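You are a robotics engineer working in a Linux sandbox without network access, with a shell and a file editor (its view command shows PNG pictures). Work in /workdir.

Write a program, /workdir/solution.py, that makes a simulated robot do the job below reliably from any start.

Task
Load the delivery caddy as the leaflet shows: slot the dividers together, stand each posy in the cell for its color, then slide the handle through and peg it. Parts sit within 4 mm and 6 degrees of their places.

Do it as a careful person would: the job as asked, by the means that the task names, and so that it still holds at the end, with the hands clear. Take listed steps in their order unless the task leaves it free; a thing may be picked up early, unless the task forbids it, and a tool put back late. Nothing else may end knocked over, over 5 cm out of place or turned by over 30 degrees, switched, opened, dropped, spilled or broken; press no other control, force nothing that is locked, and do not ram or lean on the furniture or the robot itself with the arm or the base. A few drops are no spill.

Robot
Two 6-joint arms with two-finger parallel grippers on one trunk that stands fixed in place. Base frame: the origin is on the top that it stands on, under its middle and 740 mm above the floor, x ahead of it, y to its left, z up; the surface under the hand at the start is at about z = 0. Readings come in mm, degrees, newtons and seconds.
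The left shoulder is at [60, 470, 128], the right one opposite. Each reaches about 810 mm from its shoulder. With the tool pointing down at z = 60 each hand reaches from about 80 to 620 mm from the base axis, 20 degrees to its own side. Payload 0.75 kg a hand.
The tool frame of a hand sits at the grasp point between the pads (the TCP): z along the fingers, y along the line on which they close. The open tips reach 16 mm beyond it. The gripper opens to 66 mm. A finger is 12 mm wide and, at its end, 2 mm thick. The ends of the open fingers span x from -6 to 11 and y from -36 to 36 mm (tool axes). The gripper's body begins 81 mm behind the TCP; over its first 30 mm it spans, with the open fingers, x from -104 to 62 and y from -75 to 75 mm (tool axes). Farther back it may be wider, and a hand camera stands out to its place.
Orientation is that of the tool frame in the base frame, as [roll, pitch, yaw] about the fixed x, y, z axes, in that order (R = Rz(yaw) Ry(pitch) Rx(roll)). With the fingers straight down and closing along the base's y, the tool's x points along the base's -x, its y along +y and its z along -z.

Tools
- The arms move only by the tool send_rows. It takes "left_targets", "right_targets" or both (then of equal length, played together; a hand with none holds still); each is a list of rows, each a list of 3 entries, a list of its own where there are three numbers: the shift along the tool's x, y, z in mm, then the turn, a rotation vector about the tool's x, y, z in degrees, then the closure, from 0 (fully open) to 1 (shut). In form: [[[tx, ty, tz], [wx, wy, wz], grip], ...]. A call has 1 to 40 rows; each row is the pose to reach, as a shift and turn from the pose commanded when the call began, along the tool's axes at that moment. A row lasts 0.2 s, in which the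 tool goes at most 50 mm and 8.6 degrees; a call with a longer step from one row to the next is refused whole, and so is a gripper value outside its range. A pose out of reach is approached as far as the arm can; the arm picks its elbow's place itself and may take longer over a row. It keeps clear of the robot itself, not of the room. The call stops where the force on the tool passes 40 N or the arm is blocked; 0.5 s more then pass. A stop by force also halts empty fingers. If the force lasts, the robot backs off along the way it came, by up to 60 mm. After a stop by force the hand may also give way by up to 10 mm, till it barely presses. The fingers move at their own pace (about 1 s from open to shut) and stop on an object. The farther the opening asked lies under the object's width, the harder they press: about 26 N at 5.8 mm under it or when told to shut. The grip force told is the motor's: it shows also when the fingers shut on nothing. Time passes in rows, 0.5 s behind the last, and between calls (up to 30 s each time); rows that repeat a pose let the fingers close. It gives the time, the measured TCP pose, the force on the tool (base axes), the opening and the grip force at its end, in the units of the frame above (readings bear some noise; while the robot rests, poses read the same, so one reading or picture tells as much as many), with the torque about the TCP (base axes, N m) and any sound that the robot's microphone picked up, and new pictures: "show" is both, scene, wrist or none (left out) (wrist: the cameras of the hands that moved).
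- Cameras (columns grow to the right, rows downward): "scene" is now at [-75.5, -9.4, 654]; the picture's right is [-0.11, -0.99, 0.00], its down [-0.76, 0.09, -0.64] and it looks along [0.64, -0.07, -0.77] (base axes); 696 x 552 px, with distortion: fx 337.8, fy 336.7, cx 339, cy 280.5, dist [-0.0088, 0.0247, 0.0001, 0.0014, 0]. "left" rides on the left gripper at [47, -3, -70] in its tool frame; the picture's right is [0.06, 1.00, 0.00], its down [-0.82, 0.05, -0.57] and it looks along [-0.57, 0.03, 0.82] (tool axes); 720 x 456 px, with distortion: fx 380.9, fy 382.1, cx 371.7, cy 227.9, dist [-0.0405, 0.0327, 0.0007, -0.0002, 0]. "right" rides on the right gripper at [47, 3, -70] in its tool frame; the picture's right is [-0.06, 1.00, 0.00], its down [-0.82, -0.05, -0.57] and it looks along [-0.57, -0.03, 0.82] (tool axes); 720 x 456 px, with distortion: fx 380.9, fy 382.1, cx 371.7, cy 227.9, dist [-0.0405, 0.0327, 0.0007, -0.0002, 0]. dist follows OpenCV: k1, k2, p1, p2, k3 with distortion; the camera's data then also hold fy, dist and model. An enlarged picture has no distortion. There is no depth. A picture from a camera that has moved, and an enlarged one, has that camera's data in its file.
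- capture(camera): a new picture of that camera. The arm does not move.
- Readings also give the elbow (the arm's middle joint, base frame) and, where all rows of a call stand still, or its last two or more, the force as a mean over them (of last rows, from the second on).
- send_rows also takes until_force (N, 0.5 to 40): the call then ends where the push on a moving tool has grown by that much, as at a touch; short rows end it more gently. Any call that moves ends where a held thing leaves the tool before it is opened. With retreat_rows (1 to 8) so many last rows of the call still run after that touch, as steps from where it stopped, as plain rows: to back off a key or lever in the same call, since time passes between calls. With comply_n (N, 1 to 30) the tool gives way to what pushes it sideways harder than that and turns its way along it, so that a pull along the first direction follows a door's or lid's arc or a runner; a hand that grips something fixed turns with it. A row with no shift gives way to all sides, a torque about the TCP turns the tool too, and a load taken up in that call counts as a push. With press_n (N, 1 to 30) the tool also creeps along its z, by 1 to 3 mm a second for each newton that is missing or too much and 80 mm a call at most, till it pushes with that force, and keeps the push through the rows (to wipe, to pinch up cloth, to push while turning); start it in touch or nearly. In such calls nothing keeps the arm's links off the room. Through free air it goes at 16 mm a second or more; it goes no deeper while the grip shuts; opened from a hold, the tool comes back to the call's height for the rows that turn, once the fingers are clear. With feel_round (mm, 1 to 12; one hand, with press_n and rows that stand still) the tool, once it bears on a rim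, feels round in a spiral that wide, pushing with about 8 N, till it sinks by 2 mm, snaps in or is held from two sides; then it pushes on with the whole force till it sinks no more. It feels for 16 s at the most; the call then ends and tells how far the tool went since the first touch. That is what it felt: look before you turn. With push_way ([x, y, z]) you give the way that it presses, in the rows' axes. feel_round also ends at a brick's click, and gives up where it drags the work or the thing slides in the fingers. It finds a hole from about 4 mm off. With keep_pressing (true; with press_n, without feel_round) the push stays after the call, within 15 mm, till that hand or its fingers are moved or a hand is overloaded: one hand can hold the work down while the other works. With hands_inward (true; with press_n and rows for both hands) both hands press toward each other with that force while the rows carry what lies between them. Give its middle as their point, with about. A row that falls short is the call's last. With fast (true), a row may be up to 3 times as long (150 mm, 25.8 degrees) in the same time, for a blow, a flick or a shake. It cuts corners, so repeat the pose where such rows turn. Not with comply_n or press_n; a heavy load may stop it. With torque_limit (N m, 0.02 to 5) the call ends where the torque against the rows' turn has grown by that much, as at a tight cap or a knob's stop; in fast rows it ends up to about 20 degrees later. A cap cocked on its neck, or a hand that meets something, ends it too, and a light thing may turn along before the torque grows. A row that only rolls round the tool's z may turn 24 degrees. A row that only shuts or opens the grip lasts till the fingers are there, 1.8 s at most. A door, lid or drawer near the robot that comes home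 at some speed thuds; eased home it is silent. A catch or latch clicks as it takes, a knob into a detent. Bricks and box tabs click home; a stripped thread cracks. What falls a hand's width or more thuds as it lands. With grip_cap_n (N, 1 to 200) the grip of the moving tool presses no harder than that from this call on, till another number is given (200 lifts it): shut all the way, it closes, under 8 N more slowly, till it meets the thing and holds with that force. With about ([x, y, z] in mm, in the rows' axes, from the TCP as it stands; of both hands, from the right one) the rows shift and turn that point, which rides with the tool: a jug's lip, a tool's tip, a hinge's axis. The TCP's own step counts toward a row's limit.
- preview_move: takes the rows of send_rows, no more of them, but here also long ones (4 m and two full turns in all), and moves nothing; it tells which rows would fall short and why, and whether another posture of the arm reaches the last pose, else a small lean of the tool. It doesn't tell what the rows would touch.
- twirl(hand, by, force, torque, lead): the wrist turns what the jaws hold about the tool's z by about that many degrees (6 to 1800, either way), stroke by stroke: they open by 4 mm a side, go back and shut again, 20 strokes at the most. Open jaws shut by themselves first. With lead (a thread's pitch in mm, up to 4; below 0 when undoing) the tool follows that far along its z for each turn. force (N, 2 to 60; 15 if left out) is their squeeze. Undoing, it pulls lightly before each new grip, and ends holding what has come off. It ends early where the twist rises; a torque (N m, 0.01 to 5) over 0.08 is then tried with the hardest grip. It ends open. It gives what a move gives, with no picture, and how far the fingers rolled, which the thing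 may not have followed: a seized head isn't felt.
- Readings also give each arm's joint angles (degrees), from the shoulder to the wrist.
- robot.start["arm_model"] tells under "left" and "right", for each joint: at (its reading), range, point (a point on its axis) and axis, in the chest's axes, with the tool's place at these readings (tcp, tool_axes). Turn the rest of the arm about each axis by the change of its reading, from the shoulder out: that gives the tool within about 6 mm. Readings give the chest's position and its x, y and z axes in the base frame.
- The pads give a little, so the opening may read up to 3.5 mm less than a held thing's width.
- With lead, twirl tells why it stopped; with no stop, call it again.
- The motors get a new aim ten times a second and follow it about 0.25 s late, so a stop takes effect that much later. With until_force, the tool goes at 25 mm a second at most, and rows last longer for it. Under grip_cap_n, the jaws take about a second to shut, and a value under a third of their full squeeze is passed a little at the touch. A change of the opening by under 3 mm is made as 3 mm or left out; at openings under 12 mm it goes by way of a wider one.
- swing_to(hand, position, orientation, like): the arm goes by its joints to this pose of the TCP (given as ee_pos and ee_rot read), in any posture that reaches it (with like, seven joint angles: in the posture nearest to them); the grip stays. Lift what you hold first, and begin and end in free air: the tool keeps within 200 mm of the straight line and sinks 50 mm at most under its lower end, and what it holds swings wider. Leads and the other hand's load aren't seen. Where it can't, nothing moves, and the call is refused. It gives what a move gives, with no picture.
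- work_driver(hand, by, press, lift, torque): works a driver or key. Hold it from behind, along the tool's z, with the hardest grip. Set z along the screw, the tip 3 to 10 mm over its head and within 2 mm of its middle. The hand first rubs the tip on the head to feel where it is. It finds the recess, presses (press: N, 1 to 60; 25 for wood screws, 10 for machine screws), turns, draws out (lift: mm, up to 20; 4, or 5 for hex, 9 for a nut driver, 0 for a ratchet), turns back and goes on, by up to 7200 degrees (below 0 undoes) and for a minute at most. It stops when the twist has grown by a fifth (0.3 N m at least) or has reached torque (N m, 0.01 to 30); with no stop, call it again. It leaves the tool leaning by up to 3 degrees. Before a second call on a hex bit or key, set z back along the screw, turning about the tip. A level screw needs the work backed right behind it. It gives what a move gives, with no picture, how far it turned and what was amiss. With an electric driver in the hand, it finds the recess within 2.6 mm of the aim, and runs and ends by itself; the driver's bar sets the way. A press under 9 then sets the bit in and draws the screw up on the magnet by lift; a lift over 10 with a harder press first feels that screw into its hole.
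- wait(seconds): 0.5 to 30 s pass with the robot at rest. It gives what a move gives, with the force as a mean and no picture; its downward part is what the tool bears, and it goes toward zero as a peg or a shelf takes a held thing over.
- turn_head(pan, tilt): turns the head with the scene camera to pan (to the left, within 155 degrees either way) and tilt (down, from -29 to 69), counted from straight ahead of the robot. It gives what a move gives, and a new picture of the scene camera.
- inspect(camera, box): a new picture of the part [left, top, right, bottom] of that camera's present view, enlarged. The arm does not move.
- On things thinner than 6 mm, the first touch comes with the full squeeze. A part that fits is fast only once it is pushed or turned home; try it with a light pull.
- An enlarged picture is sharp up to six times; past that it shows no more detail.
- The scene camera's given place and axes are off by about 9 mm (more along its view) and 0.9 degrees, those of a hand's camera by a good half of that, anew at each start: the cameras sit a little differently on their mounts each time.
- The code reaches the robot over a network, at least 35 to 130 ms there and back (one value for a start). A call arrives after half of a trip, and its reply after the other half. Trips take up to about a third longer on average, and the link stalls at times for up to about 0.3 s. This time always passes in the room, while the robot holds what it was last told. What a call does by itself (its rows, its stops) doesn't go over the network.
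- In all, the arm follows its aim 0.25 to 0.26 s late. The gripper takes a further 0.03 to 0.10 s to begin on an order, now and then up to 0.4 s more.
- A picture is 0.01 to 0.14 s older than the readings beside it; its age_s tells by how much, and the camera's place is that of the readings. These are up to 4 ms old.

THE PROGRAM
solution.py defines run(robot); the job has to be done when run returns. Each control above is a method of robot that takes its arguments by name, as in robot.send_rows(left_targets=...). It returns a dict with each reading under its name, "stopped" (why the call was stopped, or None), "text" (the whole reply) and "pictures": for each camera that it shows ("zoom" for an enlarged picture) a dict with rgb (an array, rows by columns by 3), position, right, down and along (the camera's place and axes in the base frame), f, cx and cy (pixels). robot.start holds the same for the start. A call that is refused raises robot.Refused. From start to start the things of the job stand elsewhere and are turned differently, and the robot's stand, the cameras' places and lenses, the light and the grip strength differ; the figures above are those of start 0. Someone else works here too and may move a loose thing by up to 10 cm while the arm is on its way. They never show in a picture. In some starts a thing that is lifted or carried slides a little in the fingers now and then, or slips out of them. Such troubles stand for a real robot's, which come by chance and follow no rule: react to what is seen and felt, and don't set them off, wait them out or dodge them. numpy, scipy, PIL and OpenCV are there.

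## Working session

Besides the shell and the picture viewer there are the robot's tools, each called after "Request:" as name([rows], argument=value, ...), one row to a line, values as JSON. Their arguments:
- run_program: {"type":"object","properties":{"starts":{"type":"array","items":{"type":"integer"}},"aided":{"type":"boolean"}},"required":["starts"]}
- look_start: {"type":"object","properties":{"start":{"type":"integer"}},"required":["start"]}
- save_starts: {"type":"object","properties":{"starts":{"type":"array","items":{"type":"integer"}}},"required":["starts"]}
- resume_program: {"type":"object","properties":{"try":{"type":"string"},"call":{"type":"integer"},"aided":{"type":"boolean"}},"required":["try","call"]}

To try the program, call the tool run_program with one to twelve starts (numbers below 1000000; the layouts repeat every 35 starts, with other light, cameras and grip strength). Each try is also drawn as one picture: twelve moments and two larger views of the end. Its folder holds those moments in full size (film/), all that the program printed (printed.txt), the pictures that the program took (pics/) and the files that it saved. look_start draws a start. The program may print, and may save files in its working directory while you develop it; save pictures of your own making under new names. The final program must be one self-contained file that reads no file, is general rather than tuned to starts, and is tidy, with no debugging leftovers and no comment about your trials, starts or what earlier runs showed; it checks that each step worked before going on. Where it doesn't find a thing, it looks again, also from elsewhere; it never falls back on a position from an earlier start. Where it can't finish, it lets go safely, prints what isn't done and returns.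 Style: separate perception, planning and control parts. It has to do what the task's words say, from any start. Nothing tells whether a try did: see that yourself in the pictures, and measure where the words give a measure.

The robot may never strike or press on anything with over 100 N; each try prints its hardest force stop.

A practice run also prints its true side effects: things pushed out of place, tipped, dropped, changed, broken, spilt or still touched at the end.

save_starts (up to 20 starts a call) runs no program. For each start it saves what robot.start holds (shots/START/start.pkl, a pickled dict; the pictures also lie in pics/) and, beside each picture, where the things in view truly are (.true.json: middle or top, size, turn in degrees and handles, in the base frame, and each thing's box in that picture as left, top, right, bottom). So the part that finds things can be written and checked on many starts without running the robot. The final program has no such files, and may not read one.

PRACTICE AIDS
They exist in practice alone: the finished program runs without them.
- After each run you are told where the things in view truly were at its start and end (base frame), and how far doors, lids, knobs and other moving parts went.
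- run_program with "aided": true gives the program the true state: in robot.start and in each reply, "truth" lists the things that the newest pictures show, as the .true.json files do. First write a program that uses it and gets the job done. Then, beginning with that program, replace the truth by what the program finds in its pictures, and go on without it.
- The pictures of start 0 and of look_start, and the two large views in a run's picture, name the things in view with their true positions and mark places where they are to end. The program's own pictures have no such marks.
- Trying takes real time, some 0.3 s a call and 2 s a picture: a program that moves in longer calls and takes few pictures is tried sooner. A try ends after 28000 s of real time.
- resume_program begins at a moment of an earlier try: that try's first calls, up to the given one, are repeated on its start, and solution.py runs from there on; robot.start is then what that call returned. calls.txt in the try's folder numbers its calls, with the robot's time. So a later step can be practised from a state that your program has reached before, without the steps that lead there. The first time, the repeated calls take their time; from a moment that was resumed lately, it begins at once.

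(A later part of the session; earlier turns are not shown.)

View /workdir/dev/m.png

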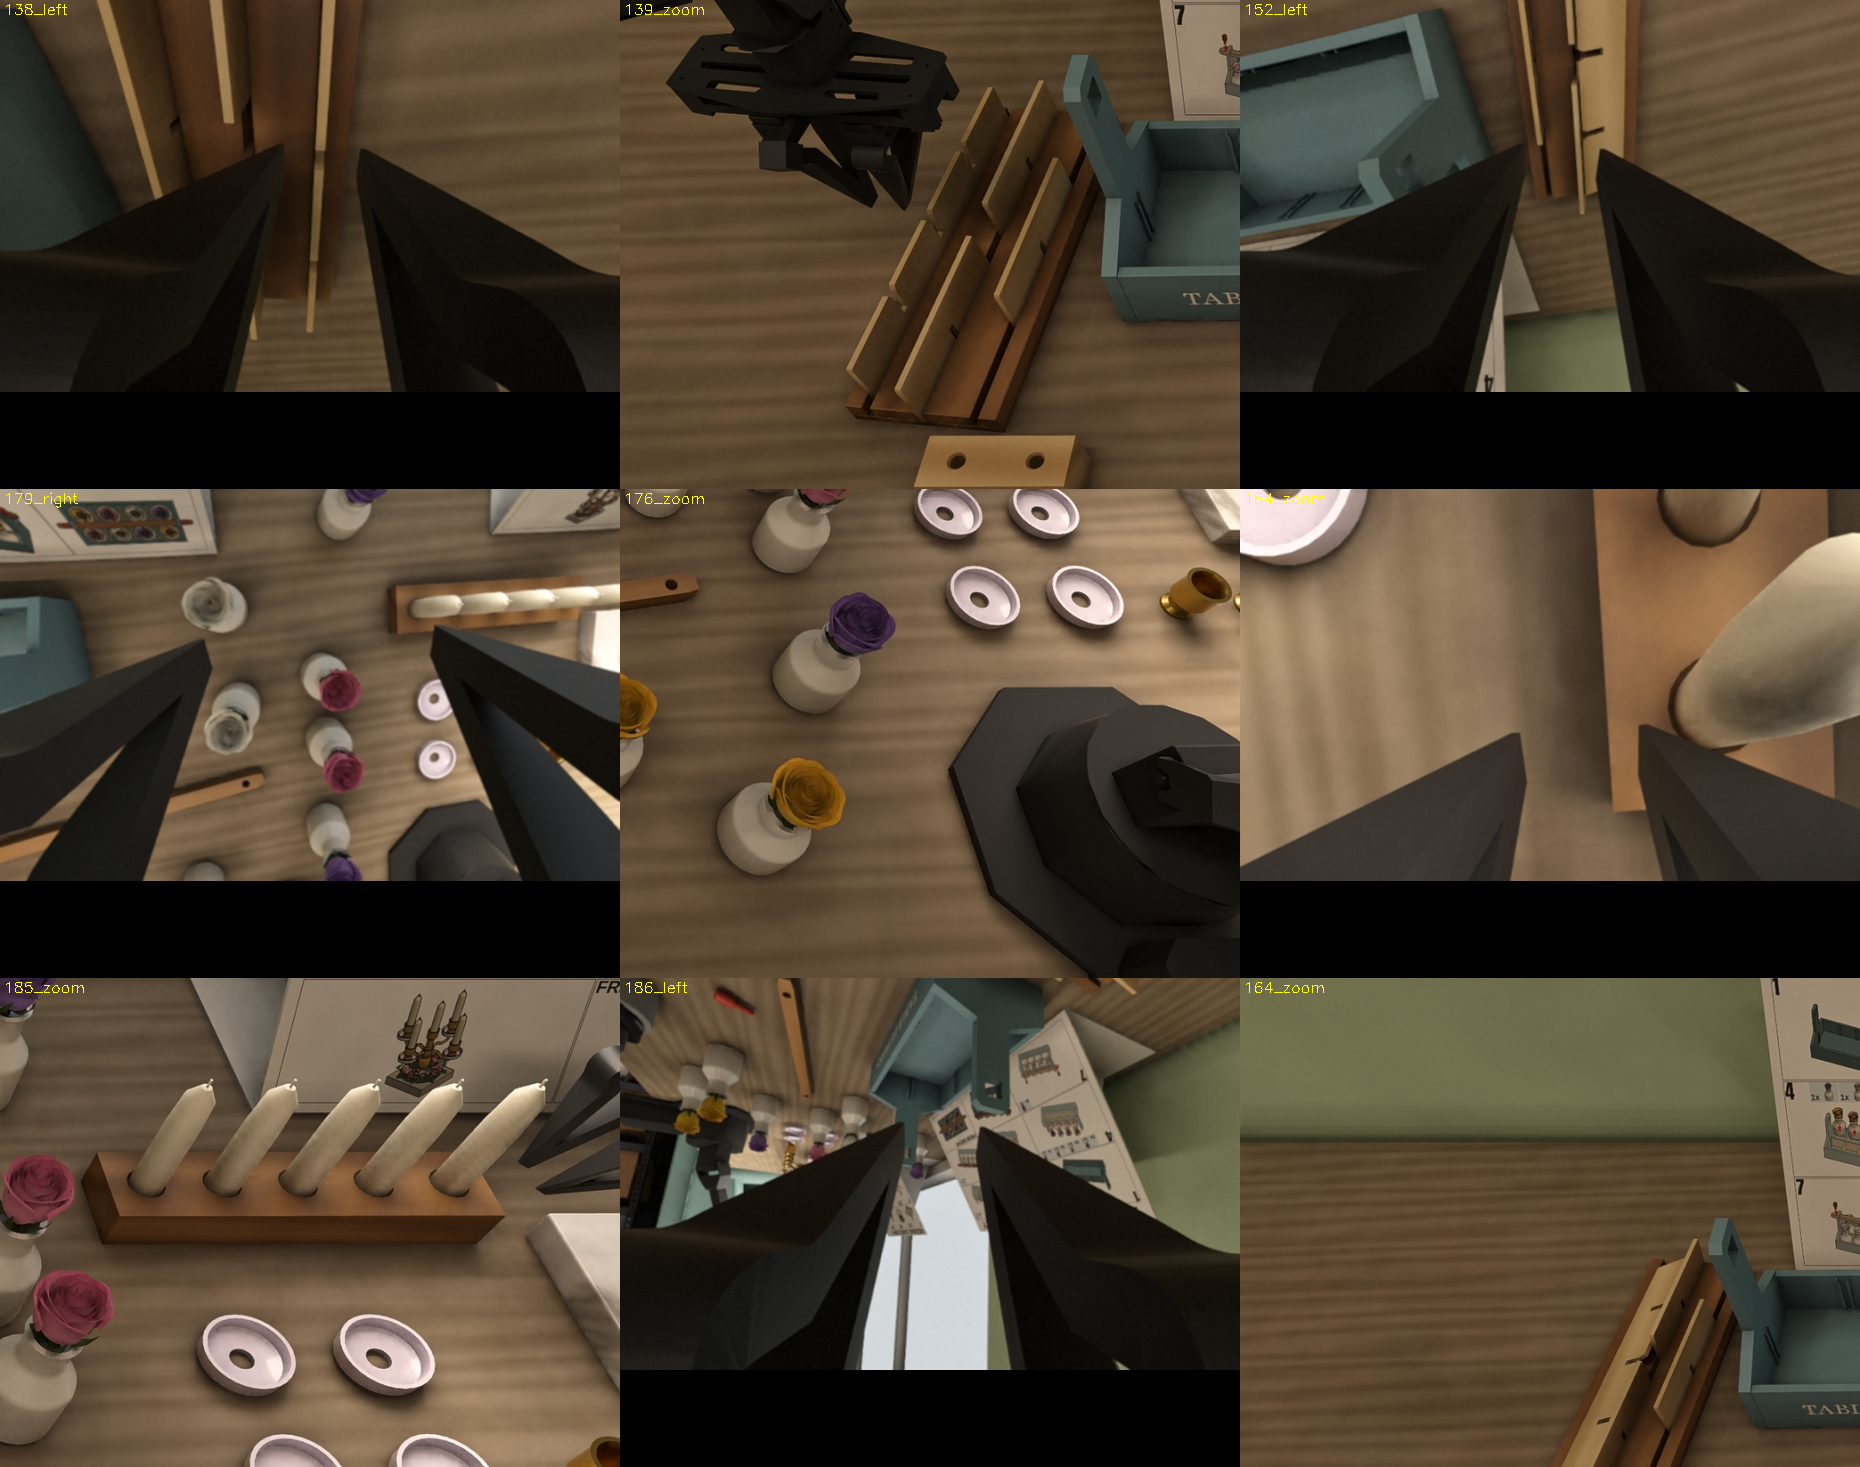

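```bash
cd /workdir && cat dev/src/g_plan.py
```

```text
# ======================================================================================
# Planning: how each part can be held and how it goes in
# ======================================================================================
Grips = namedtuple("Grips", "poses widths prices symmetries force lift")
Stage = namedtuple("Stage", "pose look tolerance")
Offers = namedtuple("Offers", "prices postures")    # of holding a thing, for each symmetry and grip
Pick = namedtuple("Pick", "arm grip width")
Insert = namedtuple("Insert", "arm stages")
Lay = namedtuple("Lay", "arm pose")
HandOver = namedtuple("HandOver", "arm pose pick")


def grip(point, lean, overhang, roll=0.0):
    """The tool's pose in a thing's frame, the fingertips reaching past the point by the overhang."""
    return shift(point) @ turn(X * roll) @ pointing(0, lean) @ shift(-PAD_X, 0, overhang - 16)


def grips_from(entries, symmetries, force, lift):
    """From (pose, width, price) entries; lift is how far the thing is first raised straight up."""
    return Grips(*(np.array(column) for column in zip(*entries)), symmetries, force, lift)


def divider_grips(places):
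    upright = [(grip((x, 0, 34), lean, 8), 4, abs(x) / 100 + (lean / 60) ** 2)
               for x in places for lean in range(-30, 61, 15)]
    flat = [(grip((x, 0, 22), lean, 0.5, roll), DIVIDER_HEIGHT, 3 + abs(x) / 100 + abs(lean) / 20)
            for x in places for lean in (0, 20) for roll in (90, -90)]
    return grips_from(upright + flat, rotations(2, [0, 180]), 200, 50)


GRIPS = {
    "long divider": divider_grips((-84, -42, -21, 21, 42, 84)),
    "short divider": divider_grips((-36, -24, 24, 36)),
    "posy": grips_from([(grip((0, 0, 69.5), lean, 8), 28, price) for lean, price in
                        ((0, 1.0), (45, 0), (55, 0), (65, 0.1), (80, 0.3))], rotations(2, range(0, 360, 10)), 20, 50),
    "bar": grips_from([(grip((side * x, 0, 0), lean, 5), 18, (lean / 60) ** 2)
                       for x in (35, 65, 95, 125, 153) for side in (1, -1) for lean in range(-30, 46, 15)],
                      np.array([turn(180 * axis) for axis in (0 * X, X, Y, Z)]), 200, 35),
    "peg": grips_from([(grip((0, 0, 11), side * lean, 4), 16, 0.2 * (side < 0)) for lean in range(50, 131, 10) for side in (1, -1)]
                      + [(grip((0, 0, -3), 0, 4, roll), SHANK + 20, 4) for roll in (90, -90)], rotations(2, range(0, 360, 10)), 20, 22),
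    "peg block": grips_from([(turn(Z * yaw) @ grip((x, 0, 27), lean, 5), 34, 0) for yaw in (0, 180)
                             for x in (-30, 0, 30) for lean in range(-30, 61, 15)], rotations(2, [0]), 20, 35),
}


def standoff(thing, grips):
    """How far behind each grip the open hand is clear of the thing, and stops to look."""
    return np.where((thing.kind == "posy") & (grips[..., 2, 2] < -0.9), 80.0, 55.0)


def ways_in(step, bar):
    """The alternative ways to a step's seat: stages of the thing's pose in the caddy's frame. At
    some the cameras look; at those with a tolerance it hangs free and is brought that close.
    The bar's pose in that frame is given once it is threaded."""
    def stage(*offset, look=False, tolerance=None, spin=(0, 0, 0)):
        return Stage(step.seat @ shift(offset) @ turn(spin), look, tolerance)

    if step.kind == "long divider":     # lowered askew past the posts, then swung in above the ribs
        return [[stage(0, 0, 72, spin=Z * skew), stage(0, 0, 52, spin=Z * skew * 0.7, tolerance=1.2),
                 stage(0, 0, 51, look=True, tolerance=1.4), stage(0, 0, 35), stage(0, 0, 22, look=True), stage(0, 0, -0.5)]
                for skew in (20, -20)]
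    if step.kind == "short divider":    # one corner dips in and feels for its wall, then the other follows
        return [[stage(3 * s, 0, 66, spin=dip), stage(3 * s, 0, 57, spin=dip, tolerance=1.2), stage(2.5 * s, 0, 49, spin=dip),
                 stage(0.3 * s, 0, 47.5, spin=dip, tolerance=1.1), stage(-2 * s, 0, 44, spin=dip),
                 stage(-2 * s, 0, 35, spin=dip / 5), stage(0, 0, 30, look=True), stage(0, 0, 14), stage(0, 0, -0.5)]
                for s, dip in ((1, -5 * Y), (-1, 5 * Y))]
    if step.kind == "posy":
        return [[stage(0, 0, 72), stage(0, 0, 52, tolerance=1.5), stage(0, 0, 36),
                 stage(0, 0, 3.5, look=True, tolerance=1.2), stage(0, 0, -1)]]
    if step.kind == "bar":              # slid in till it balances in one post, then taken anew beyond that post and drawn on
        halves = {s: ([stage(s * 326, 0, 0), stage(s * 309, 0, 0, look=True, tolerance=1.6), stage(s * 292, 0, 0),
                       stage(s * 280, 0, 0, look=True), stage(s * 200, 0, 0), stage(s * EYE, 0, 0, look=True, tolerance=1.5)],
                      [stage(s * 60, 0, 0, look=True, tolerance=1.6), stage(s * 47, 0, 0, look=True, tolerance=1.6),
                       stage(s * 30, 0, 0), stage(s * 18, 0, 0, look=True), stage(0, 0, 0, tolerance=1.5)]) for s in (1, -1)}
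        if bar is None:
            return [first for first, _ in halves.values()]
        x = bar[0, 3]
        half = halves[np.copysign(1, x)][int(abs(x) < EYE + 20)]
        return [[stage(x, 0, 0)] + [ahead for ahead in half if abs(ahead.pose[0, 3]) <= abs(x)]]
    side, bar = np.sign(step.seat[0, 3]), HANDLE.seat if bar is None else bar
    x, y, z = bar[:3, 3] + PEG_HOLE * side * np.sign(bar[0, 0]) * bar[:3, 0] + 9 * Z - step.seat[:3, 3]
    # With its tip in the hole the peg draws the bar along, so that its head comes down clear of the post.
    return [[stage(x + side * 6, y, z + 46), stage(x, y, z + 31, tolerance=1.1), stage(x, y, z + 17),
             stage(side * 0.7, y, z + 17, look=True), stage(0, y, z)]]


def waypoints(way):
    """Poses along a way, so close together that a hand can't pass an obstacle between two."""
    poses = [stage.pose for stage in way[:-1:2] + way[-1:]]
    return np.vstack([poses[:1]] + [between(a, b, np.linspace(0, 1, int(norm((b - a)[:3, 3]) / 25) + 2)[1:])
                                    for a, b in zip(poses, poses[1:])])


# ======================================================================================
# Planning: postures, clearance, routes and the next move
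# ======================================================================================
def strain(q):
    """How awkward postures are: 0 for easy ones, infinite where the arm must not go."""
    least, low = np.array([[-70, -70, 27, -160, 12, -165], [-40, -25, 50, -100, 30, -135]])
    high, most = np.array([[110, 55, 138, 100, 100, 135], [140, 66, 162, 160, 117, 165]])
    beyond = np.maximum((low - q) / (low - least), (q - high) / (most - high)).clip(0, None)
    return np.where((beyond <= 1).all(-1), 2 * (beyond ** 2).sum(-1), np.inf)


def hand_balls(opening):
    """Centres, for each opening given, and radii of the balls that stand for a hand."""
    balls = np.vstack([FINGERS[1].balls, FINGERS[-1].balls, HAND_BODY.balls])
    sides = np.repeat([0.5, -0.5, 0], [len(FINGERS[1].balls)] * 2 + [len(HAND_BODY.balls)])
    return balls[:, :3] + np.multiply.outer(opening, np.outer(sides, Y)), balls[:, 3]


def clearance(centres, radii, obstacles, enough=25.0):
    """The least gap between each set of balls and the obstacles, counted up to what is enough."""
    radii = np.broadcast_to(radii, centres.shape[:-1])
    gaps, reach = np.full(radii.shape, enough), radii[..., None] + enough
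    low, high = (centres - reach).reshape(-1, 3).min(0), (centres + reach).reshape(-1, 3).max(0)
    for thing in obstacles:
        shape = thing.shape
        box = apply(thing.pose, cuboid(*np.c_[shape.low, shape.high].ravel()))
        if (box.max(0) > low).all() and (box.min(0) < high).all():
            local = (centres - thing.position) @ thing.pose[:3, :3]
            near = ((local > shape.low - reach) & (local < shape.high + reach)).all(-1)
            gaps[near] = np.minimum(gaps[near], shape.distance(local[near]) - radii[near])
    return gaps.min(-1)


class Planner:
    """Chooses arms, grips and routes in the scene as it was last seen."""

    DETOUR = 3.0                # the price of setting a thing down or handing it over on the way
    SLIP = 0.12                 # how far a carried thing may swing in the fingers, in radians
    ROOM = np.array([18.0, 20.0, 140.0])    # kept in transit from things, from clutter and from the table

    def __init__(self, rig, scene):
        self.rig, self.scene, self.random = rig, scene, np.random.default_rng(0)

    def obstacles(self, but=None):
        return self.rig.fixtures() + [thing for thing in self.scene.things if thing is not but]

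    def gaps(self, arm, q, opening, obstacles, load=None):
        """Gaps of the arm at these joints to the obstacles, to unknown clutter and to the table."""
        upper, fore, tool = (arm.model.base @ link for link in arm.model.chain(q + arm.model.errors[:6]))
        centres, radii = hand_balls(opening)
        own = clearance(apply(arm.model.chain(q)[2], centres), radii, [Thing("no go", np.eye(4), shape=NO_GO)])
        if load:
            carried = apply(arm.hold, load.shape.balls[:, :3])
            swollen = load.shape.balls[:, 3] + self.SLIP * norm(carried, axis=1)
            upper_arm = Thing("upper arm", np.eye(4), shape=UPPER_ARM_BODY)
            own = np.minimum(own, clearance(apply(inv(upper) @ tool, carried), swollen, [upper_arm]))
            centres, radii = np.vstack([centres, carried]), np.r_[radii, swollen]
        centres = np.concatenate([apply(tool, centres), apply(fore, FOREARM_BODY.balls[:, :3])], axis=-2)
        radii = np.r_[radii, FOREARM_BODY.balls[:, 3]]
        return np.stack([np.minimum(clearance(centres, radii, obstacles), own),
                         (self.scene.clutter.distance(centres) - radii).min(-1), (centres[..., 2] - radii).min(-1)], -1)

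    def offers(self, arm, thing, poses, grips, widths):
        """What it costs to take the thing through the poses, the open hand coming or going at the last."""
        carried = np.array(poses) @ (GRIPS[thing.kind].symmetries[:, None] @ grips)[:, :, None]
        backed = carried[:, :, -1:] @ np.array([[shift(-f * far * Z) for f in (0.33, 0.66, 1)] for far in standoff(thing, grips)])
        paths = np.concatenate([carried, backed], axis=2)
        q, slant = arm.model.joints(paths), np.abs(paths[..., -1, 2, 1])
        prices = (strain(q) + sum(4 * np.exp(-(norm(q - stop, axis=-1) / 25) ** 2) for stop in arm.stops)).max(-1) + 8 * slant
        fit = np.isfinite(prices) & (np.ptp(q, axis=-2).max(-1) < 100) & ((paths @ [0, 0, -100, 1])[..., 2].min(-1) > 50)
        fit &= slant < 0.6 + paths[..., -1, 2, 3] / 800
        prices[~fit] = np.inf
        if fit.any():
            opening = np.broadcast_to(open_for(widths), fit.shape)[fit][:, None]
            things, clutter, table = self.gaps(arm, q[fit], opening, self.obstacles(but=thing)).min(1).T
            crowding = 4 * np.exp(-things.clip(-3, None) / 3) + (10 - clutter).clip(0, None) / 8
            prices[fit] += np.where((things > -2) & (table > -1), crowding + 6 * (things < 0.5), np.inf)
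        return Offers(prices, np.nan_to_num(q[:, :, 0]))

    def lift(self, thing):
        """The shift by which the thing is first raised; a threaded bar stays in its posts."""
        return shift((0 if self.scene.is_threaded(thing) else GRIPS[thing.kind].lift) * Z)

    def rest_offers(self, arm, thing, pose, grips, widths):
        return self.offers(arm, thing, [self.lift(thing) @ pose, pose], grips, widths)

    def way_offers(self, arm, thing, ways, grips, widths):
        """The offers of all the ways, one after the other. The bar droops unless held near its middle."""
        offers = [self.offers(arm, thing, self.scene.caddy.pose @ waypoints(way), grips, widths) for way in ways]
        prices, postures = (np.vstack(column) for column in zip(*offers))
        if thing.kind == "bar":
            prices += np.abs(grips[:, 0, 3] / 65) ** 3
        return Offers(prices, postures)

    def room(self, thing, poses):
        """How far the thing would be from everything else in each of the poses."""
        centres, radii = apply(poses, thing.shape.balls[:, :3]), thing.shape.balls[:, 3]
        return np.minimum(clearance(centres, radii, self.obstacles(but=thing), 40.0),
                          (self.scene.clutter.distance(centres) - radii).min(-1))

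    def free_spots(self, thing):
        """Poses in which the thing can rest on bare table: well spread between the arms, and for
        the bar also just beside where it is."""
        rest = LOOKS[thing.kind].rests[0]
        yaws = [0] if thing.kind == "posy" else range(0, 360, 45)
        places = np.array(list(itertools.product(range(100, 480, 15), range(-240, 241, 15))))
        poses = np.array([[flat_pose(x, y, yaw) @ rest for yaw in yaws] for x, y in places])
        merit, chosen = self.room(thing, poses).max(1) - 0.1 * np.abs(places[:, 1]) - 0.05 * np.abs(places[:, 0] - 180), []
        for i in np.argsort(-merit):
            if len(chosen) < (10 if thing.kind == "posy" else 4) and all(norm(places[i] - places[j]) > 70 for j in chosen):
                chosen.append(i)
        below = flat_pose(*thing.position[:2], heading(thing.pose[:, 0]))
        beside = [below @ shift(side * y * Y) @ rest for y in (30, 45, 60) for side in (1, -1) if thing.kind == "bar"]
        spots = np.array(beside + list(np.vstack(poses[chosen])))
        return spots[self.room(thing, spots) > 12]

    def resting_place(self, arm):
        """Where the arm can set down what it holds: in its old place, or else on bare table."""
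        thing = arm.held
        for spot in [thing.taken_from, *self.free_spots(thing)]:
            prices = self.rest_offers(arm, thing, spot, inv(arm.hold)[None], np.array([arm.opening])).prices
            if np.isfinite(prices).any():
                return spot @ GRIPS[thing.kind].symmetries[prices.argmin()]
        return thing.taken_from

    def next_move(self, thing, ways, directly=True):
        """The price of bringing the thing to the end of one of the ways, and the first move of that."""
        grips, arms = GRIPS[thing.kind], list(self.rig.arms.values())
        holder = next((arm for arm in arms if arm.held is thing), None)
        if holder:
            poses, widths = inv(holder.hold)[None], np.array([holder.opening])
            starts = {holder: Offers(np.zeros((1, 1)), holder.q[None, None])}
        else:
            poses, widths = grips.poses, grips.widths
            starts = self.pickups(thing, thing.pose, arms)
        options = [(np.inf, None, None)]
        for arm, start in starts.items() if directly else ():
            price, (s, e, g) = cheapest_carry(start, self.way_offers(arm, thing, ways, poses, widths))
            way, symmetry = ways[e // len(grips.symmetries)], grips.symmetries[e % len(grips.symmetries)]
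            options.append((price, (s, g), Insert(arm, [stage._replace(pose=stage.pose @ symmetry) for stage in way])))
        dear = starts and min(option[0] for option in options) > min(s.prices.min() for s in starts.values()) + self.DETOUR
        if dear and not self.scene.is_threaded(thing):
            ends = {arm: self.way_offers(arm, thing, ways, grips.poses, grips.widths) for arm in arms}
            detours = self.hand_overs if "divider" in thing.kind else self.stopovers
            if any(np.isfinite(end.prices).any() for end in ends.values()):
                options += detours(thing, starts, poses, widths, ends)
        price, index, move = min(options, key=lambda option: option[0])
        if move and not holder:
            move = Pick(move.arm, grips.symmetries[index[0]] @ poses[index[1]], widths[index[1]])
        return price, move

    def pickups(self, thing, pose, arms):
        """The offers of those arms that can take the thing from a resting pose."""
        grips = GRIPS[thing.kind]
        offers = {arm: self.rest_offers(arm, thing, pose, grips.poses, grips.widths) for arm in arms}
        return {arm: Offers(o.prices + grips.prices, o.postures) for arm, o in offers.items() if np.isfinite(o.prices).any()}

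    def busy_parts(self, thing, move):
        """The arm's parts and the thing, at each of the poses between which the move takes place."""
        model, hold = move.arm.model, inv(move.grip) if isinstance(move, Pick) else move.arm.hold
        if isinstance(move, Insert):
            poses = [self.scene.caddy.pose @ move.stages[i].pose for i in (0, -1)]
        else:
            poses = [shift(z * Z) @ (thing if isinstance(move, Pick) else move).pose for z in (0, 60)]
        return [part for pose in poses for part in
                [Thing(thing.kind, pose)] + model.parts(model.joints(pose @ inv(hold)), FULL_OPENING) if np.isfinite(part.pose).all()]

    def stopovers(self, thing, starts, poses, widths, ends):
        """Options of setting the thing down where it can be taken anew."""
        able = [arm for arm, end in ends.items() if np.isfinite(end.prices).any()]
        for spot in self.free_spots(thing):
            onward = min([20.0] + [cheapest_carry(again, ends[arm])[0] for arm, again in self.pickups(thing, spot, able).items()])
            for arm, start in starts.items():
                price, (s, e, g) = cheapest_carry(start, self.rest_offers(arm, thing, spot, poses, widths))
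                pose = spot @ GRIPS[thing.kind].symmetries[e]
                if thing.kind == "bar":     # held by its end, it should not go far
                    price += norm(apply(pose, thing.shape.corners) - thing.corners, axis=1).max() / 80
                yield price + onward + self.DETOUR, (s, g), Lay(arm, pose)

    def hand_overs(self, thing, starts, poses, widths, ends):
        """Options of passing the thing to the other hand, high above the table."""
        grips = GRIPS[thing.kind]
        # A hand that will have to give the thing back should leave as much of it free as it can.
        giving_back = 40 - np.abs(grips.poses @ [0, 0, -100, 1])[:, 0] / 6
        for (giver, start), yaw, roll in itertools.product(starts.items(), range(0, 180, 30), (0, 60, -60)):
            taker, station = self.rig.other(giver), flat_pose(240, 0, yaw, 260) @ turn(X * roll)
            given = self.offers(giver, thing, [station], poses, widths).prices + start.prices.min(0)
            taken = (self.offers(taker, thing, [station], grips.poses, grips.widths).prices
                     + np.minimum(ends[taker].prices.min(0), giving_back) + grips.prices)
            totals = given[:, :, None, None] + taken
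            for index in np.argsort(totals, axis=None)[:min(150, np.isfinite(totals).sum())]:
                s, g, t, h = np.unravel_index(index, totals.shape)
                first, second = grips.symmetries[s] @ poses[g], grips.symmetries[t] @ grips.poses[h]
                centres, radii = hand_balls(open_for(grips.widths[h]))
                if clearance(apply(second, centres), radii, hand_parts(first, open_for(widths[g]))) > 12:
                    pick = Pick(taker, inv(grips.symmetries[s]) @ second, grips.widths[h])
                    yield (totals[s, g, t, h] + self.DETOUR, (start.prices[:, g].argmin(), g),
                           HandOver(giver, station @ grips.symmetries[s], pick))
                    break

    def pick_price(self, thing):
        return min([np.inf] + [offers.prices.min() for offers in self.pickups(thing, thing.pose, self.rig.arms.values()).values()])

    def room_for(self, peg, block):
        """The moves, if any are needed, that shift the peg block a little so that the peg can be taken."""
        grips, home, balls = GRIPS[block.kind], block.pose, block.shape.balls
        options = [(self.pick_price(peg), ())]
        starts = self.pickups(block, home, self.rig.arms.values()) if options[0][0] > 2 * self.DETOUR else {}
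        for (arm, start), offset, spin in itertools.product(starts.items(), circle(42, 0, 24), (-18, 0, 18)):
            spot = shift(offset) @ home @ turn(Z * spin)
            if clearance(apply(spot, balls[:, :3]), balls[:, 3], self.obstacles(but=block)) > 4:
                price, (_, _, g) = cheapest_carry(start, self.rest_offers(arm, block, spot, grips.poses, grips.widths))
                block.pose = spot
                options.append((price + self.pick_price(peg) + self.DETOUR, (Pick(arm, grips.poses[g], grips.widths[g]), Lay(arm, spot))))
                block.pose = home
        return min(options, key=lambda option: option[0])[1]

    def viewpoints(self, arm, target, distances, yaws=(-180, 180), leans=(-20, 45), spins=(-150, 150)):
        """Postures, well clear of everything, in which the hand's camera sees the target past the fingers."""
        sight = unit([-0.33, 0, 0.94])
        yaw, lean, spin, distance = np.random.default_rng(0).uniform(*zip(yaws, leans, spins, distances), (1000, 4)).T
        poses = pointing(yaw, lean) @ np.array([turn(sight * angle) for angle in spin])
        poses[:, :3, 3] = target - np.einsum("nij,nj->ni", poses[:, :3, :3], arm.model.camera[:3, 3] + np.outer(distance, sight))
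        q = arm.model.joints(poses)
        q = q[strain(q) < 0.5]
        return q[(self.gaps(arm, q, FULL_OPENING, self.obstacles()) >= (25, 30, 200)).all(1)] if len(q) else q

    def lookout(self, arm, busy):
        """A posture on the arm's own side from which its camera sees the caddy, well away from
        the other arm and the busy parts."""
        target, busy = self.scene.caddy.position.round(-1) + 80 * Z, [*busy, *self.rig.other(arm).parts()]
        q = self.viewpoints(arm, target, (430, 540), np.sort(np.multiply((-45, -100), arm.model.side)), (15, 42), (0, 0))
        centres, radii = hand_balls(FULL_OPENING)
        aside = (arm.model.tool(q)[:, :3, 3] - target) * (1, arm.model.side, 1)
        q = q[np.argsort(strain(q) + norm(aside - (-150, 310, 220), axis=1) / 100)]
        return next((joints for joints in q if clearance(apply(arm.model.tool(joints), centres), radii, busy, 99.0) > 80),
                    arm.model.joints(arm.model.parked))

    def searching_postures(self):
        """Arms and postures that show the table from near by, first where the scene camera can't see it."""
        places = lattice(range(60, 661, 20), range(-480, 621, 20), [8])
        places = places[self.scene.clutter.distance(places + 120 * Z) > 0]
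        places = places[clearance(places[:, None], 0.0, self.obstacles()) > 5]
        interest = np.where(self.rig.lens("scene").shows(places, self.obstacles()), 1.0, 8.0)
        nearby = norm(places[:, None] - places, axis=2) < 150
        for _ in range(10):
            middle = np.argmax(nearby @ interest)
            options = []
            for arm in self.rig.arms.values():
                for q in self.viewpoints(arm, places[middle], (320, 430))[:12]:
                    lens = self.rig.lens(arm.hand, q)
                    options.append((lens.shows(places, self.obstacles()) & (norm(places - lens.eye, axis=1) < 480), arm, q))
            interest[nearby[middle]] *= 0.6
            if options:
                shown, arm, q = max(options, key=lambda option: interest @ option[0])
                interest[shown] *= 0.05
                yield arm, q

    def leg(self, arm, a, b):
        """Joint readings from a to b, a thing in the hand staying as high and as upright as at the ends."""
        fractions = np.linspace(0, 1, int(np.abs((b - a) * [1, 1, 1, 0.5, 0.5, 0.5]).max() / 1.2) + 3)
        q = a + np.outer(fractions, b - a)
        if arm.held and arm.held.kind != "peg":
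            poses = arm.model.tool(q)
            poses[:, 2, 3] = np.linspace(poses[0, 2, 3], poses[-1, 2, 3], len(q))
            up = (poses @ arm.hold)[:, :3, 2]
            wanted = unit(up[0] + np.outer(fractions, up[-1] - up[0]))
            swing = unit(np.cross(up, wanted)) * np.arccos((up * wanted).sum(1).clip(-1, 1))[:, None]
            poses[:, :3, :3] = Rotation.from_rotvec(swing).as_matrix() @ poses[:, :3, :3]
            q = arm.model.joints(poses)
        return q

    def route(self, arm, goal):
        """Legs from where the arm is to the goal's joint readings, by a lazily checked roadmap."""
        ends = np.array([arm.q, goal])
        if np.isnan(ends).any():
            raise Setback(f"a pose is out of the {arm.hand} arm's reach")
        obstacles = self.obstacles(but=arm.held) + self.rig.other(arm).parts()
        opening = max(arm.opening, FULL_OPENING * (1 - arm.closure))
        end_gaps, end_places = self.gaps(arm, ends, opening, obstacles, arm.held), arm.model.tool(ends)[:, :3, 3]
        steepest = max(120, ends[:, 4].max() + 1)

        def clear(q, care):
            if np.isnan(q).any() or np.abs(np.diff(q, axis=0)).max() > 12 or not 8 < q[:, 4].min() <= q[:, 4].max() < steepest:
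                return False
            away = norm(arm.model.tool(q)[:, None, :3, 3] - end_places, axis=2)[..., None]
            needed = np.minimum((end_gaps - 2 + away * [0.08, 0.1, 0.6] * care).min(1), self.ROOM * care)
            return all((self.gaps(arm, q[::n], opening, obstacles, arm.held) >= needed[::n]).all() for n in (7, 1))

        along = arm.model.tool(np.nan_to_num(self.leg(arm, *ends)))
        anchors = along[np.linspace(0, len(along) - 1, 5).astype(int)]
        anchors[:, :3, 3] = 0
        anchors = list(zip(np.linspace(*end_places, 5), anchors))
        sway = (0, 0, 30) if arm.held and arm.held.kind == "posy" else (18, 18, 25)
        for care, scattered, stride in ((1.0, 8, 1000), (1.0, 30, 60), (0.7, 50, 30), (0.4, 80, 20)):
            lifts = [shift(place + z * Z) @ pose for place, pose in anchors for z in (40, 80, 130, 190)]
            lifts += [shift(place) @ pose @ shift(-70 * Z) for place, pose in anchors]
            lifts += [shift(place + self.random.uniform((-150, -120, 20), (80, 120, 270))) @ turn(self.random.normal(0, sway)) @ pose
                      for place, pose in anchors * scattered]
            nodes = arm.model.joints(np.array(lifts))
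            nodes = nodes[np.isfinite(strain(nodes))]
            nodes = np.vstack([ends] + [q for q in nodes if clear(np.array([q, q]), care)])
            lengths = norm((nodes[:, None] - nodes) * [1, 1, 1, 0.5, 0.5, 0.4], axis=2)
            lengths, legs = 12 + lengths + lengths ** 2 / stride, {}
            for _ in range(100 + 5 * scattered):
                reached, before = dijkstra(lengths, indices=0, return_predecessors=True)
                if np.isinf(reached[1]):
                    break
                hops, node = [], 1
                while node:
                    hops, node = [(before[node], node)] + hops, before[node]
                for i, j in [hop for hop in hops if hop not in legs]:
                    legs[i, j] = self.leg(arm, nodes[i], nodes[j])
                    if not clear(legs[i, j], care):
                        lengths[i, j] = lengths[j, i] = np.inf
                        break
                else:
                    return [legs[hop] for hop in hops]
        raise Setback(f"there is no clear route for the {arm.hand} arm")


def open_for(width):
    """The opening with which the fingers come to a grip of that width, and leave it."""
    return np.interp(width, (4, 16, 18, 28, 46), (21, 29, 35, 51, 62))


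def cheapest_carry(start, end):
    """The least price of carrying a thing from one set of offers to another, much turning being
    dear; and the index of its start, of its end and of its grip."""
    def windings(q):
        return np.stack([q[..., 5] + 0.8 * q[..., 3] - q[..., 0], 0.8 * q[..., 3]], -1) / 160

    prices = start.prices[:, None] + end.prices + ((windings(start.postures)[:, None] - windings(end.postures)) ** 2).sum(-1)
    return prices.min(), np.unravel_index(prices.argmin(), prices.shape)
```

```bash
cd /workdir && sed -n 45,215p dev/src/d_vision.py; cat dev/src/f_detect.py
```

```text
        seen = (np.asarray(pixels, float).reshape(-1, 1, 2) - self.centre) / self.focal
        straight = cv2.undistortPoints(seen, np.eye(3), self.dist)[:, 0]
        return unit(np.c_[straight, np.ones(len(straight))]) @ self.pose[:3, :3].T

    def on_level(self, pixels, z):
        rays = self.rays(pixels)
        return self.eye + rays * ((z - self.eye[2]) / np.minimum(rays[:, 2:], -1e-3))

    def at(self, image, pixels):
        u, v = np.moveaxis(np.clip(np.rint(pixels), 0, self.size - 1).astype(int), -1, 0)
        return image[v, u]

    def shows(self, points, others=()):
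        """Which points are in the picture, and hidden neither by the robot nor by other things."""
        pixels = self.project(points)
        shown = (self.depth(points) > 15) & ((pixels > 3) & (pixels < self.size - 4)).all(-1)
        shown &= self.at(self.blind, pixels) == 0
        for other in [*others, *self.fingers]:
            corners = other.corners
            near = shown.copy()
            if self.depth(corners).min() > 15:
                box = self.project(corners)
                near &= ((pixels > box.min(0) - 15) & (pixels < box.max(0) + 15)).all(-1)
            if near.any():
                back = inv(other.pose)
                shown[near] = ~other.shape.hides(apply(back, points[near]), apply(back, self.eye), grown=0.4)
        return shown

    def cover(self, corners, rim, mask):
        """Marks in the mask what a convex piece hides, and a rim of pixels round it."""
        depth = self.depth(corners) - 12
        ahead = depth > 0
        if ahead.any():
            cuts = [a + (b - a) * da / (da - db) for a, da in zip(corners[ahead], depth[ahead])
                    for b, db in zip(corners[~ahead], depth[~ahead])]
            corners = np.vstack([corners[ahead]] + cuts)
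            hull = cv2.convexHull(np.clip(self.project(corners), -9000, 9000).astype(np.int32))
            cv2.fillConvexPoly(mask, hull, 1)
            cv2.polylines(mask, [hull], True, 1, max(1, int(2 * rim)))

    def edge_distances(self):
        """For each direction, how far every pixel is from an edge that faces about that way."""
        if self._distances is None:
            smooth = cv2.GaussianBlur(self.log, (0, 0), 0.8)
            gx, gy = cv2.Sobel(smooth, -1, 1, 0), cv2.Sobel(smooth, -1, 0, 1)
            edges = cv2.Canny((gx * 125).astype(np.int16), (gy * 125).astype(np.int16), 14, 26, L2gradient=True) > 0
            doubled = np.arctan2(2 * (gx * gy).sum(2), (gx * gx - gy * gy).sum(2))
            self._distances = np.array([
                cv2.distanceTransform((~(edges & (np.cos(doubled - a) > 0.75))).astype(np.uint8), cv2.DIST_L2, 3)
                for a in np.arange(self.DIRECTIONS, dtype=np.float32) * 2 * np.pi / self.DIRECTIONS])
        return self._distances

    def edge_support(self, pixels, normals, tolerance):
        """From 0 to 1: how near each pixel is to an edge with that normal."""
        direction = np.rint(np.arctan2(normals[..., 1], normals[..., 0]) / np.pi * self.DIRECTIONS).astype(int)
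        u, v = np.moveaxis(np.clip(np.rint(pixels), 0, self.size - 1).astype(int), -1, 0)
        return np.maximum(0, 1 - np.minimum(self.edge_distances()[direction % self.DIRECTIONS, v, u], 999) / tolerance)

    def nearest_edges(self, pixels, normals, span):
        """Offset along each normal to the likeliest edge within the span, and that edge's weight."""
        steps = np.arange(-span - 2, span + 3)
        profile = 0
        for aside in (-1.5, 0, 1.5):
            xy = ((pixels + aside * normals[:, ::-1] * [-1, 1])[:, None] + steps[:, None] * normals[:, None])
            profile = profile + cv2.remap(self.log, xy.astype(np.float32), None, cv2.INTER_LINEAR,
                                          borderMode=cv2.BORDER_REPLICATE) / 3
        slope = norm(profile[:, 2:] - profile[:, :-2], axis=2) / 2
        mid, steps = slope[:, 1:-1], steps[2:-2]
        peaks = (mid >= slope[:, :-2]) & (mid >= slope[:, 2:]) & (mid > 0.022)
        score = peaks * np.minimum(mid, 0.12) * np.exp(-0.5 * (steps / (0.6 * span)) ** 2)
        i, j = np.arange(len(score)), score.argmax(1)
        a, b, c = slope[i, j], slope[i, j + 1], slope[i, j + 2]
        offset = steps[j] + np.clip(0.5 * (a - c) / np.minimum(a - 2 * b + c, -1e-9), -1, 1)
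        return offset, (score[i, j] > 0) * np.minimum(b / 0.08, 1)


class Outline:
    """The edge points of a shape that a view shows, and how they move with a twist about a pivot."""

    def __init__(self, view, shape, pose, pivot, others):
        eye = apply(inv(pose), view.eye)
        points, tangents = shape.edges_from(eye)
        facing = ~shape.hides(points, eye)
        points, tangents = apply(pose, points[facing]), tangents[facing] @ pose[:3, :3].T
        shown = view.shows(points, others)
        self.view, self.share = view, shown.mean() if len(shown) else 0.0
        self.points, tangents = points[shown], tangents[shown]
        self.pixels = view.project(self.points)
        self.normals = unit(view.project(self.points + 0.1 * tangents) - self.pixels)[:, ::-1] * [-1, 1]
        axes, arms = pivot[:3, :3].T, self.points - pivot[:3, 3]
        motions = list(axes) + [np.radians(np.cross(axis, arms)) for axis in axes]
        self.motion = np.stack([view.project(self.points + 0.01 * m) - self.pixels for m in motions], -1) / 0.01


class Fit:
    """A pose found in pictures: the share of shown edge points that lie on edges, their number,
    the share of the outline in sight, and the information on a twist about the pivot."""

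    def __init__(self, pose, quality=0.0, count=0, share=0.0, information=None):
        self.pose, self.quality, self.count, self.share, self.information = pose, quality, count, share, information

    @property
    def merit(self):
        return self.quality * self.count / (self.count + 10)

    def good(self, quality=0.6, count=30):
        return self.quality >= quality and self.count >= count


def likely_twists(outlines, spread, how_many=3):
    """A coarse-to-fine random search for the twists that bring the outlines onto edges."""
    random = np.random.default_rng(0)
    picks = [(o, slice(None, None, max(1, len(o.pixels) * len(outlines) // 220))) for o in outlines]
    motion = np.vstack([o.motion[pick] for o, pick in picks])
    effect = np.einsum("nij,nik->jk", motion, motion) / len(motion)
    step = 1.3 * np.sqrt(np.diag(effect) @ spread ** 2)
    best = np.zeros((1, 6))
    for level in itertools.count():
        scatter = np.linalg.cholesky(inv(np.diag((1.3 * spread) ** -2.0) + (level > 0) * 2 * effect / step ** 2))
        tried = np.vstack([best, best[random.integers(len(best), size=1200)] + random.normal(size=(1200, 6)) @ scatter.T])
        tolerance = max(2.5, 0.6 * step)
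        score = sum(o.view.edge_support(o.pixels[pick] + np.tensordot(tried, o.motion[pick], (1, 2)),
                                        o.normals[pick], tolerance).sum(1) for o, pick in picks) / len(motion)
        tried = tried[np.argsort(0.004 * ((tried / spread) ** 2).sum(1) - score)[:200]]
        best = []
        while len(tried) and len(best) < 6:
            best.append(tried[0])
            apart = tried - tried[0]
            tried = tried[((apart @ effect) * apart).sum(1) > max(3.0, 0.3 * step) ** 2]
        best = np.array(best)
        if step < 3.5:
            return best[:how_many]
        step *= 0.55


def refine(views, shape, pose, spread, pivot, others, offset, spans=(5, 4, 3, 2)):
    """Robust Gauss-Newton steps from the pose twisted by the offset."""
    carried, prior = inv(pivot) @ pose, np.diag(spread ** -2.0)
    for span in spans:
        moved = pivot @ twist(offset)
        outlines = [o for o in (Outline(v, shape, moved @ carried, moved, others) for v in views) if len(o.pixels)]
        if not outlines:
            return Fit(pose)
        found = [o.view.nearest_edges(o.pixels, o.normals, span) for o in outlines]
        gap, strength = (np.concatenate(part) for part in zip(*found))
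        slopes = np.vstack([np.einsum("ni,nij->nj", o.normals, o.motion) for o in outlines])
        change = np.zeros(6)
        for _ in range(5):
            weight = 0.3 * strength / (1 + ((gap - slopes @ change) / (0.35 * span)) ** 2) ** 2
            information = slopes.T @ (slopes * weight[:, None])
            change = np.linalg.solve(information + prior, slopes.T @ (weight * gap) - prior @ offset)
        offset = twist_of(twist(offset) @ twist(change))
    on_edge = (strength > 0) & (np.abs(gap - slopes @ change) < 1.3)
    return Fit(pivot @ twist(offset) @ carried, on_edge.mean(), int(on_edge.sum()),
               max(o.share for o in outlines), information + prior)


def locate(views, shape, pose, spread, others=(), pivot=None):
    """Finds the shape near the pose. The spread is that of a twist about the pivot, which unless
    given has the world's axes and lies at the shape's origin."""
    spread = np.maximum(np.array(spread, float), 1e-3)
    pivot = shift(pose[:3, 3]) if pivot is None else pivot
    outlines = [o for o in (Outline(v, shape, pose, pivot, others) for v in views) if len(o.pixels) > 8]
    if not outlines:
        return Fit(pose)
    fits = [refine(views, shape, pose, spread, pivot, others, t) for t in likely_twists(outlines, spread)]

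    def rating(fit):
        away = twist_of(inv(pivot) @ fit.pose @ inv(pose) @ pivot) / spread
        return fit.merit - 0.004 * away @ away
    return max(fits, key=rating)


# ======================================================================================
# Perception: the table, and what stands on it
# ======================================================================================
TONES = np.array([[1 / 3, 1 / 3, 1 / 3], [1, -1, 0], [0, 1, -1]], np.float32).T


def tints(view):
    """Brightness, red over green and green over blue (logarithms) against the bare table's, which
    changes smoothly from place to place with the light; and that change from its usual look."""
    tones = view.log @ TONES
    size = view.size * 640 // view.size[0]
    small = cv2.GaussianBlur(cv2.resize(tones, size, interpolation=cv2.INTER_AREA), (0, 0), 1.0)
    pixels = (np.stack(np.meshgrid(*map(np.arange, size)), -1) + 0.5) * view.size / size - 0.5
    x, y = np.clip((view.on_level(pixels, 0)[:, :2] - (330, 0)) / (400, 700), -1, 1).T
    change = norm(np.hypot(cv2.Sobel(small, -1, 1, 0), cv2.Sobel(small, -1, 0, 1)) / (0.36, 0.09, 0.11), axis=2)
    smooth = (change < 1) & (np.maximum(abs(x), abs(y)) < 1).reshape(change.shape) & (view.at(view.blind, pixels) == 0)
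    smooth = cv2.morphologyEx(smooth.astype(np.uint8), cv2.MORPH_OPEN, np.ones((3, 3)))
    _, labels, stats, _ = cv2.connectedComponentsWithStats(smooth, connectivity=4)
    if len(stats) < 2:
        return 0 * tones, 0 * tones
    terms, sample = np.polynomial.legendre.legvander2d(x, y, (2, 4)), np.flatnonzero(smooth)[::5]
    a, b = terms[sample], small.reshape(-1, 3)[sample]
    weight = 1.0 * (labels.ravel()[sample] == 1 + stats[1:, 4].argmax())
    stiffness = np.diag([0] + [0.001] * 4 + [0.004] * 10)
    for slack in (2, 1.5, 1, 1, 1):
        table = np.linalg.solve(a.T @ (a * weight[:, None]) + stiffness * weight.sum(), a.T @ (b * weight[:, None]))
        weight = 1 / (1 + (((b - a @ table) / (0.2, 0.03, 0.04) / slack) ** 2).sum(1)) ** 2
    local = cv2.resize((terms @ table).reshape(small.shape).astype(np.float32), view.size)
    return tones - local, local - np.median(b[weight >= 0.3 * weight.max()], axis=0)


class Clutter:
    """The room that things other than the kit may take up: as much as their outlines allow."""

    LOW, CELLS, STEP = np.array([-100.0, -800.0, 5.0]), (100, 160, 40), 10.0
    TALLEST = 300.0

    def __init__(self):
        self.field = np.full(self.CELLS, self.TALLEST)

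    def carve(self, view, things):
        tint = tints(view)[0]
        bare = (norm(tint[..., 1:] / (0.06, 0.08), axis=2) < 1) & (np.abs(tint[..., 0] + 0.2) < 0.45)
        per_mm = view.focal[0] / 750
        known = view.blind.copy()
        for thing in things:
            for piece in thing.shape.pieces:
                view.cover(apply(thing.pose, piece), 6 * per_mm, known)
        strange = (~bare & (known == 0)).astype(np.uint8)
        for operation, width in ((cv2.MORPH_OPEN, 7), (cv2.MORPH_CLOSE, 24)):
            strange = cv2.morphologyEx(strange, operation, np.ones((int(width * per_mm) + 1,) * 2))
        points = self.LOW + self.STEP * np.moveaxis(np.indices(self.CELLS), 0, -1)
        pixels = view.project(points)
        possible = ((pixels[..., :1, :] > 0) & (pixels[..., :1, :] < view.size)).all(-1)
        off_the_feet = norm(np.abs(points[..., :2]) - SHOULDER[:2], axis=-1) > 130
        possible = possible & off_the_feet & (points[..., 0] > 0) & (points[..., 2] < self.TALLEST)
        seen, hidden = (np.cumprod(possible & (view.at(mask, pixels) > 0), axis=2).sum(2).astype(np.uint8)
                        for mask in (strange, strange | known))
        heights = np.minimum(hidden, cv2.dilate(seen, np.ones((3, 11))))
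        solid = np.arange(self.CELLS[2]) < heights[..., None]
        solid[-1] = True
        self.field = self.STEP * np.where(solid, 0.5 - distance_transform_edt(solid), distance_transform_edt(~solid) - 0.5)

    def distance(self, points):
        return map_coordinates(self.field, np.moveaxis((points - self.LOW) / self.STEP, -1, 0), order=1, mode="nearest")
```

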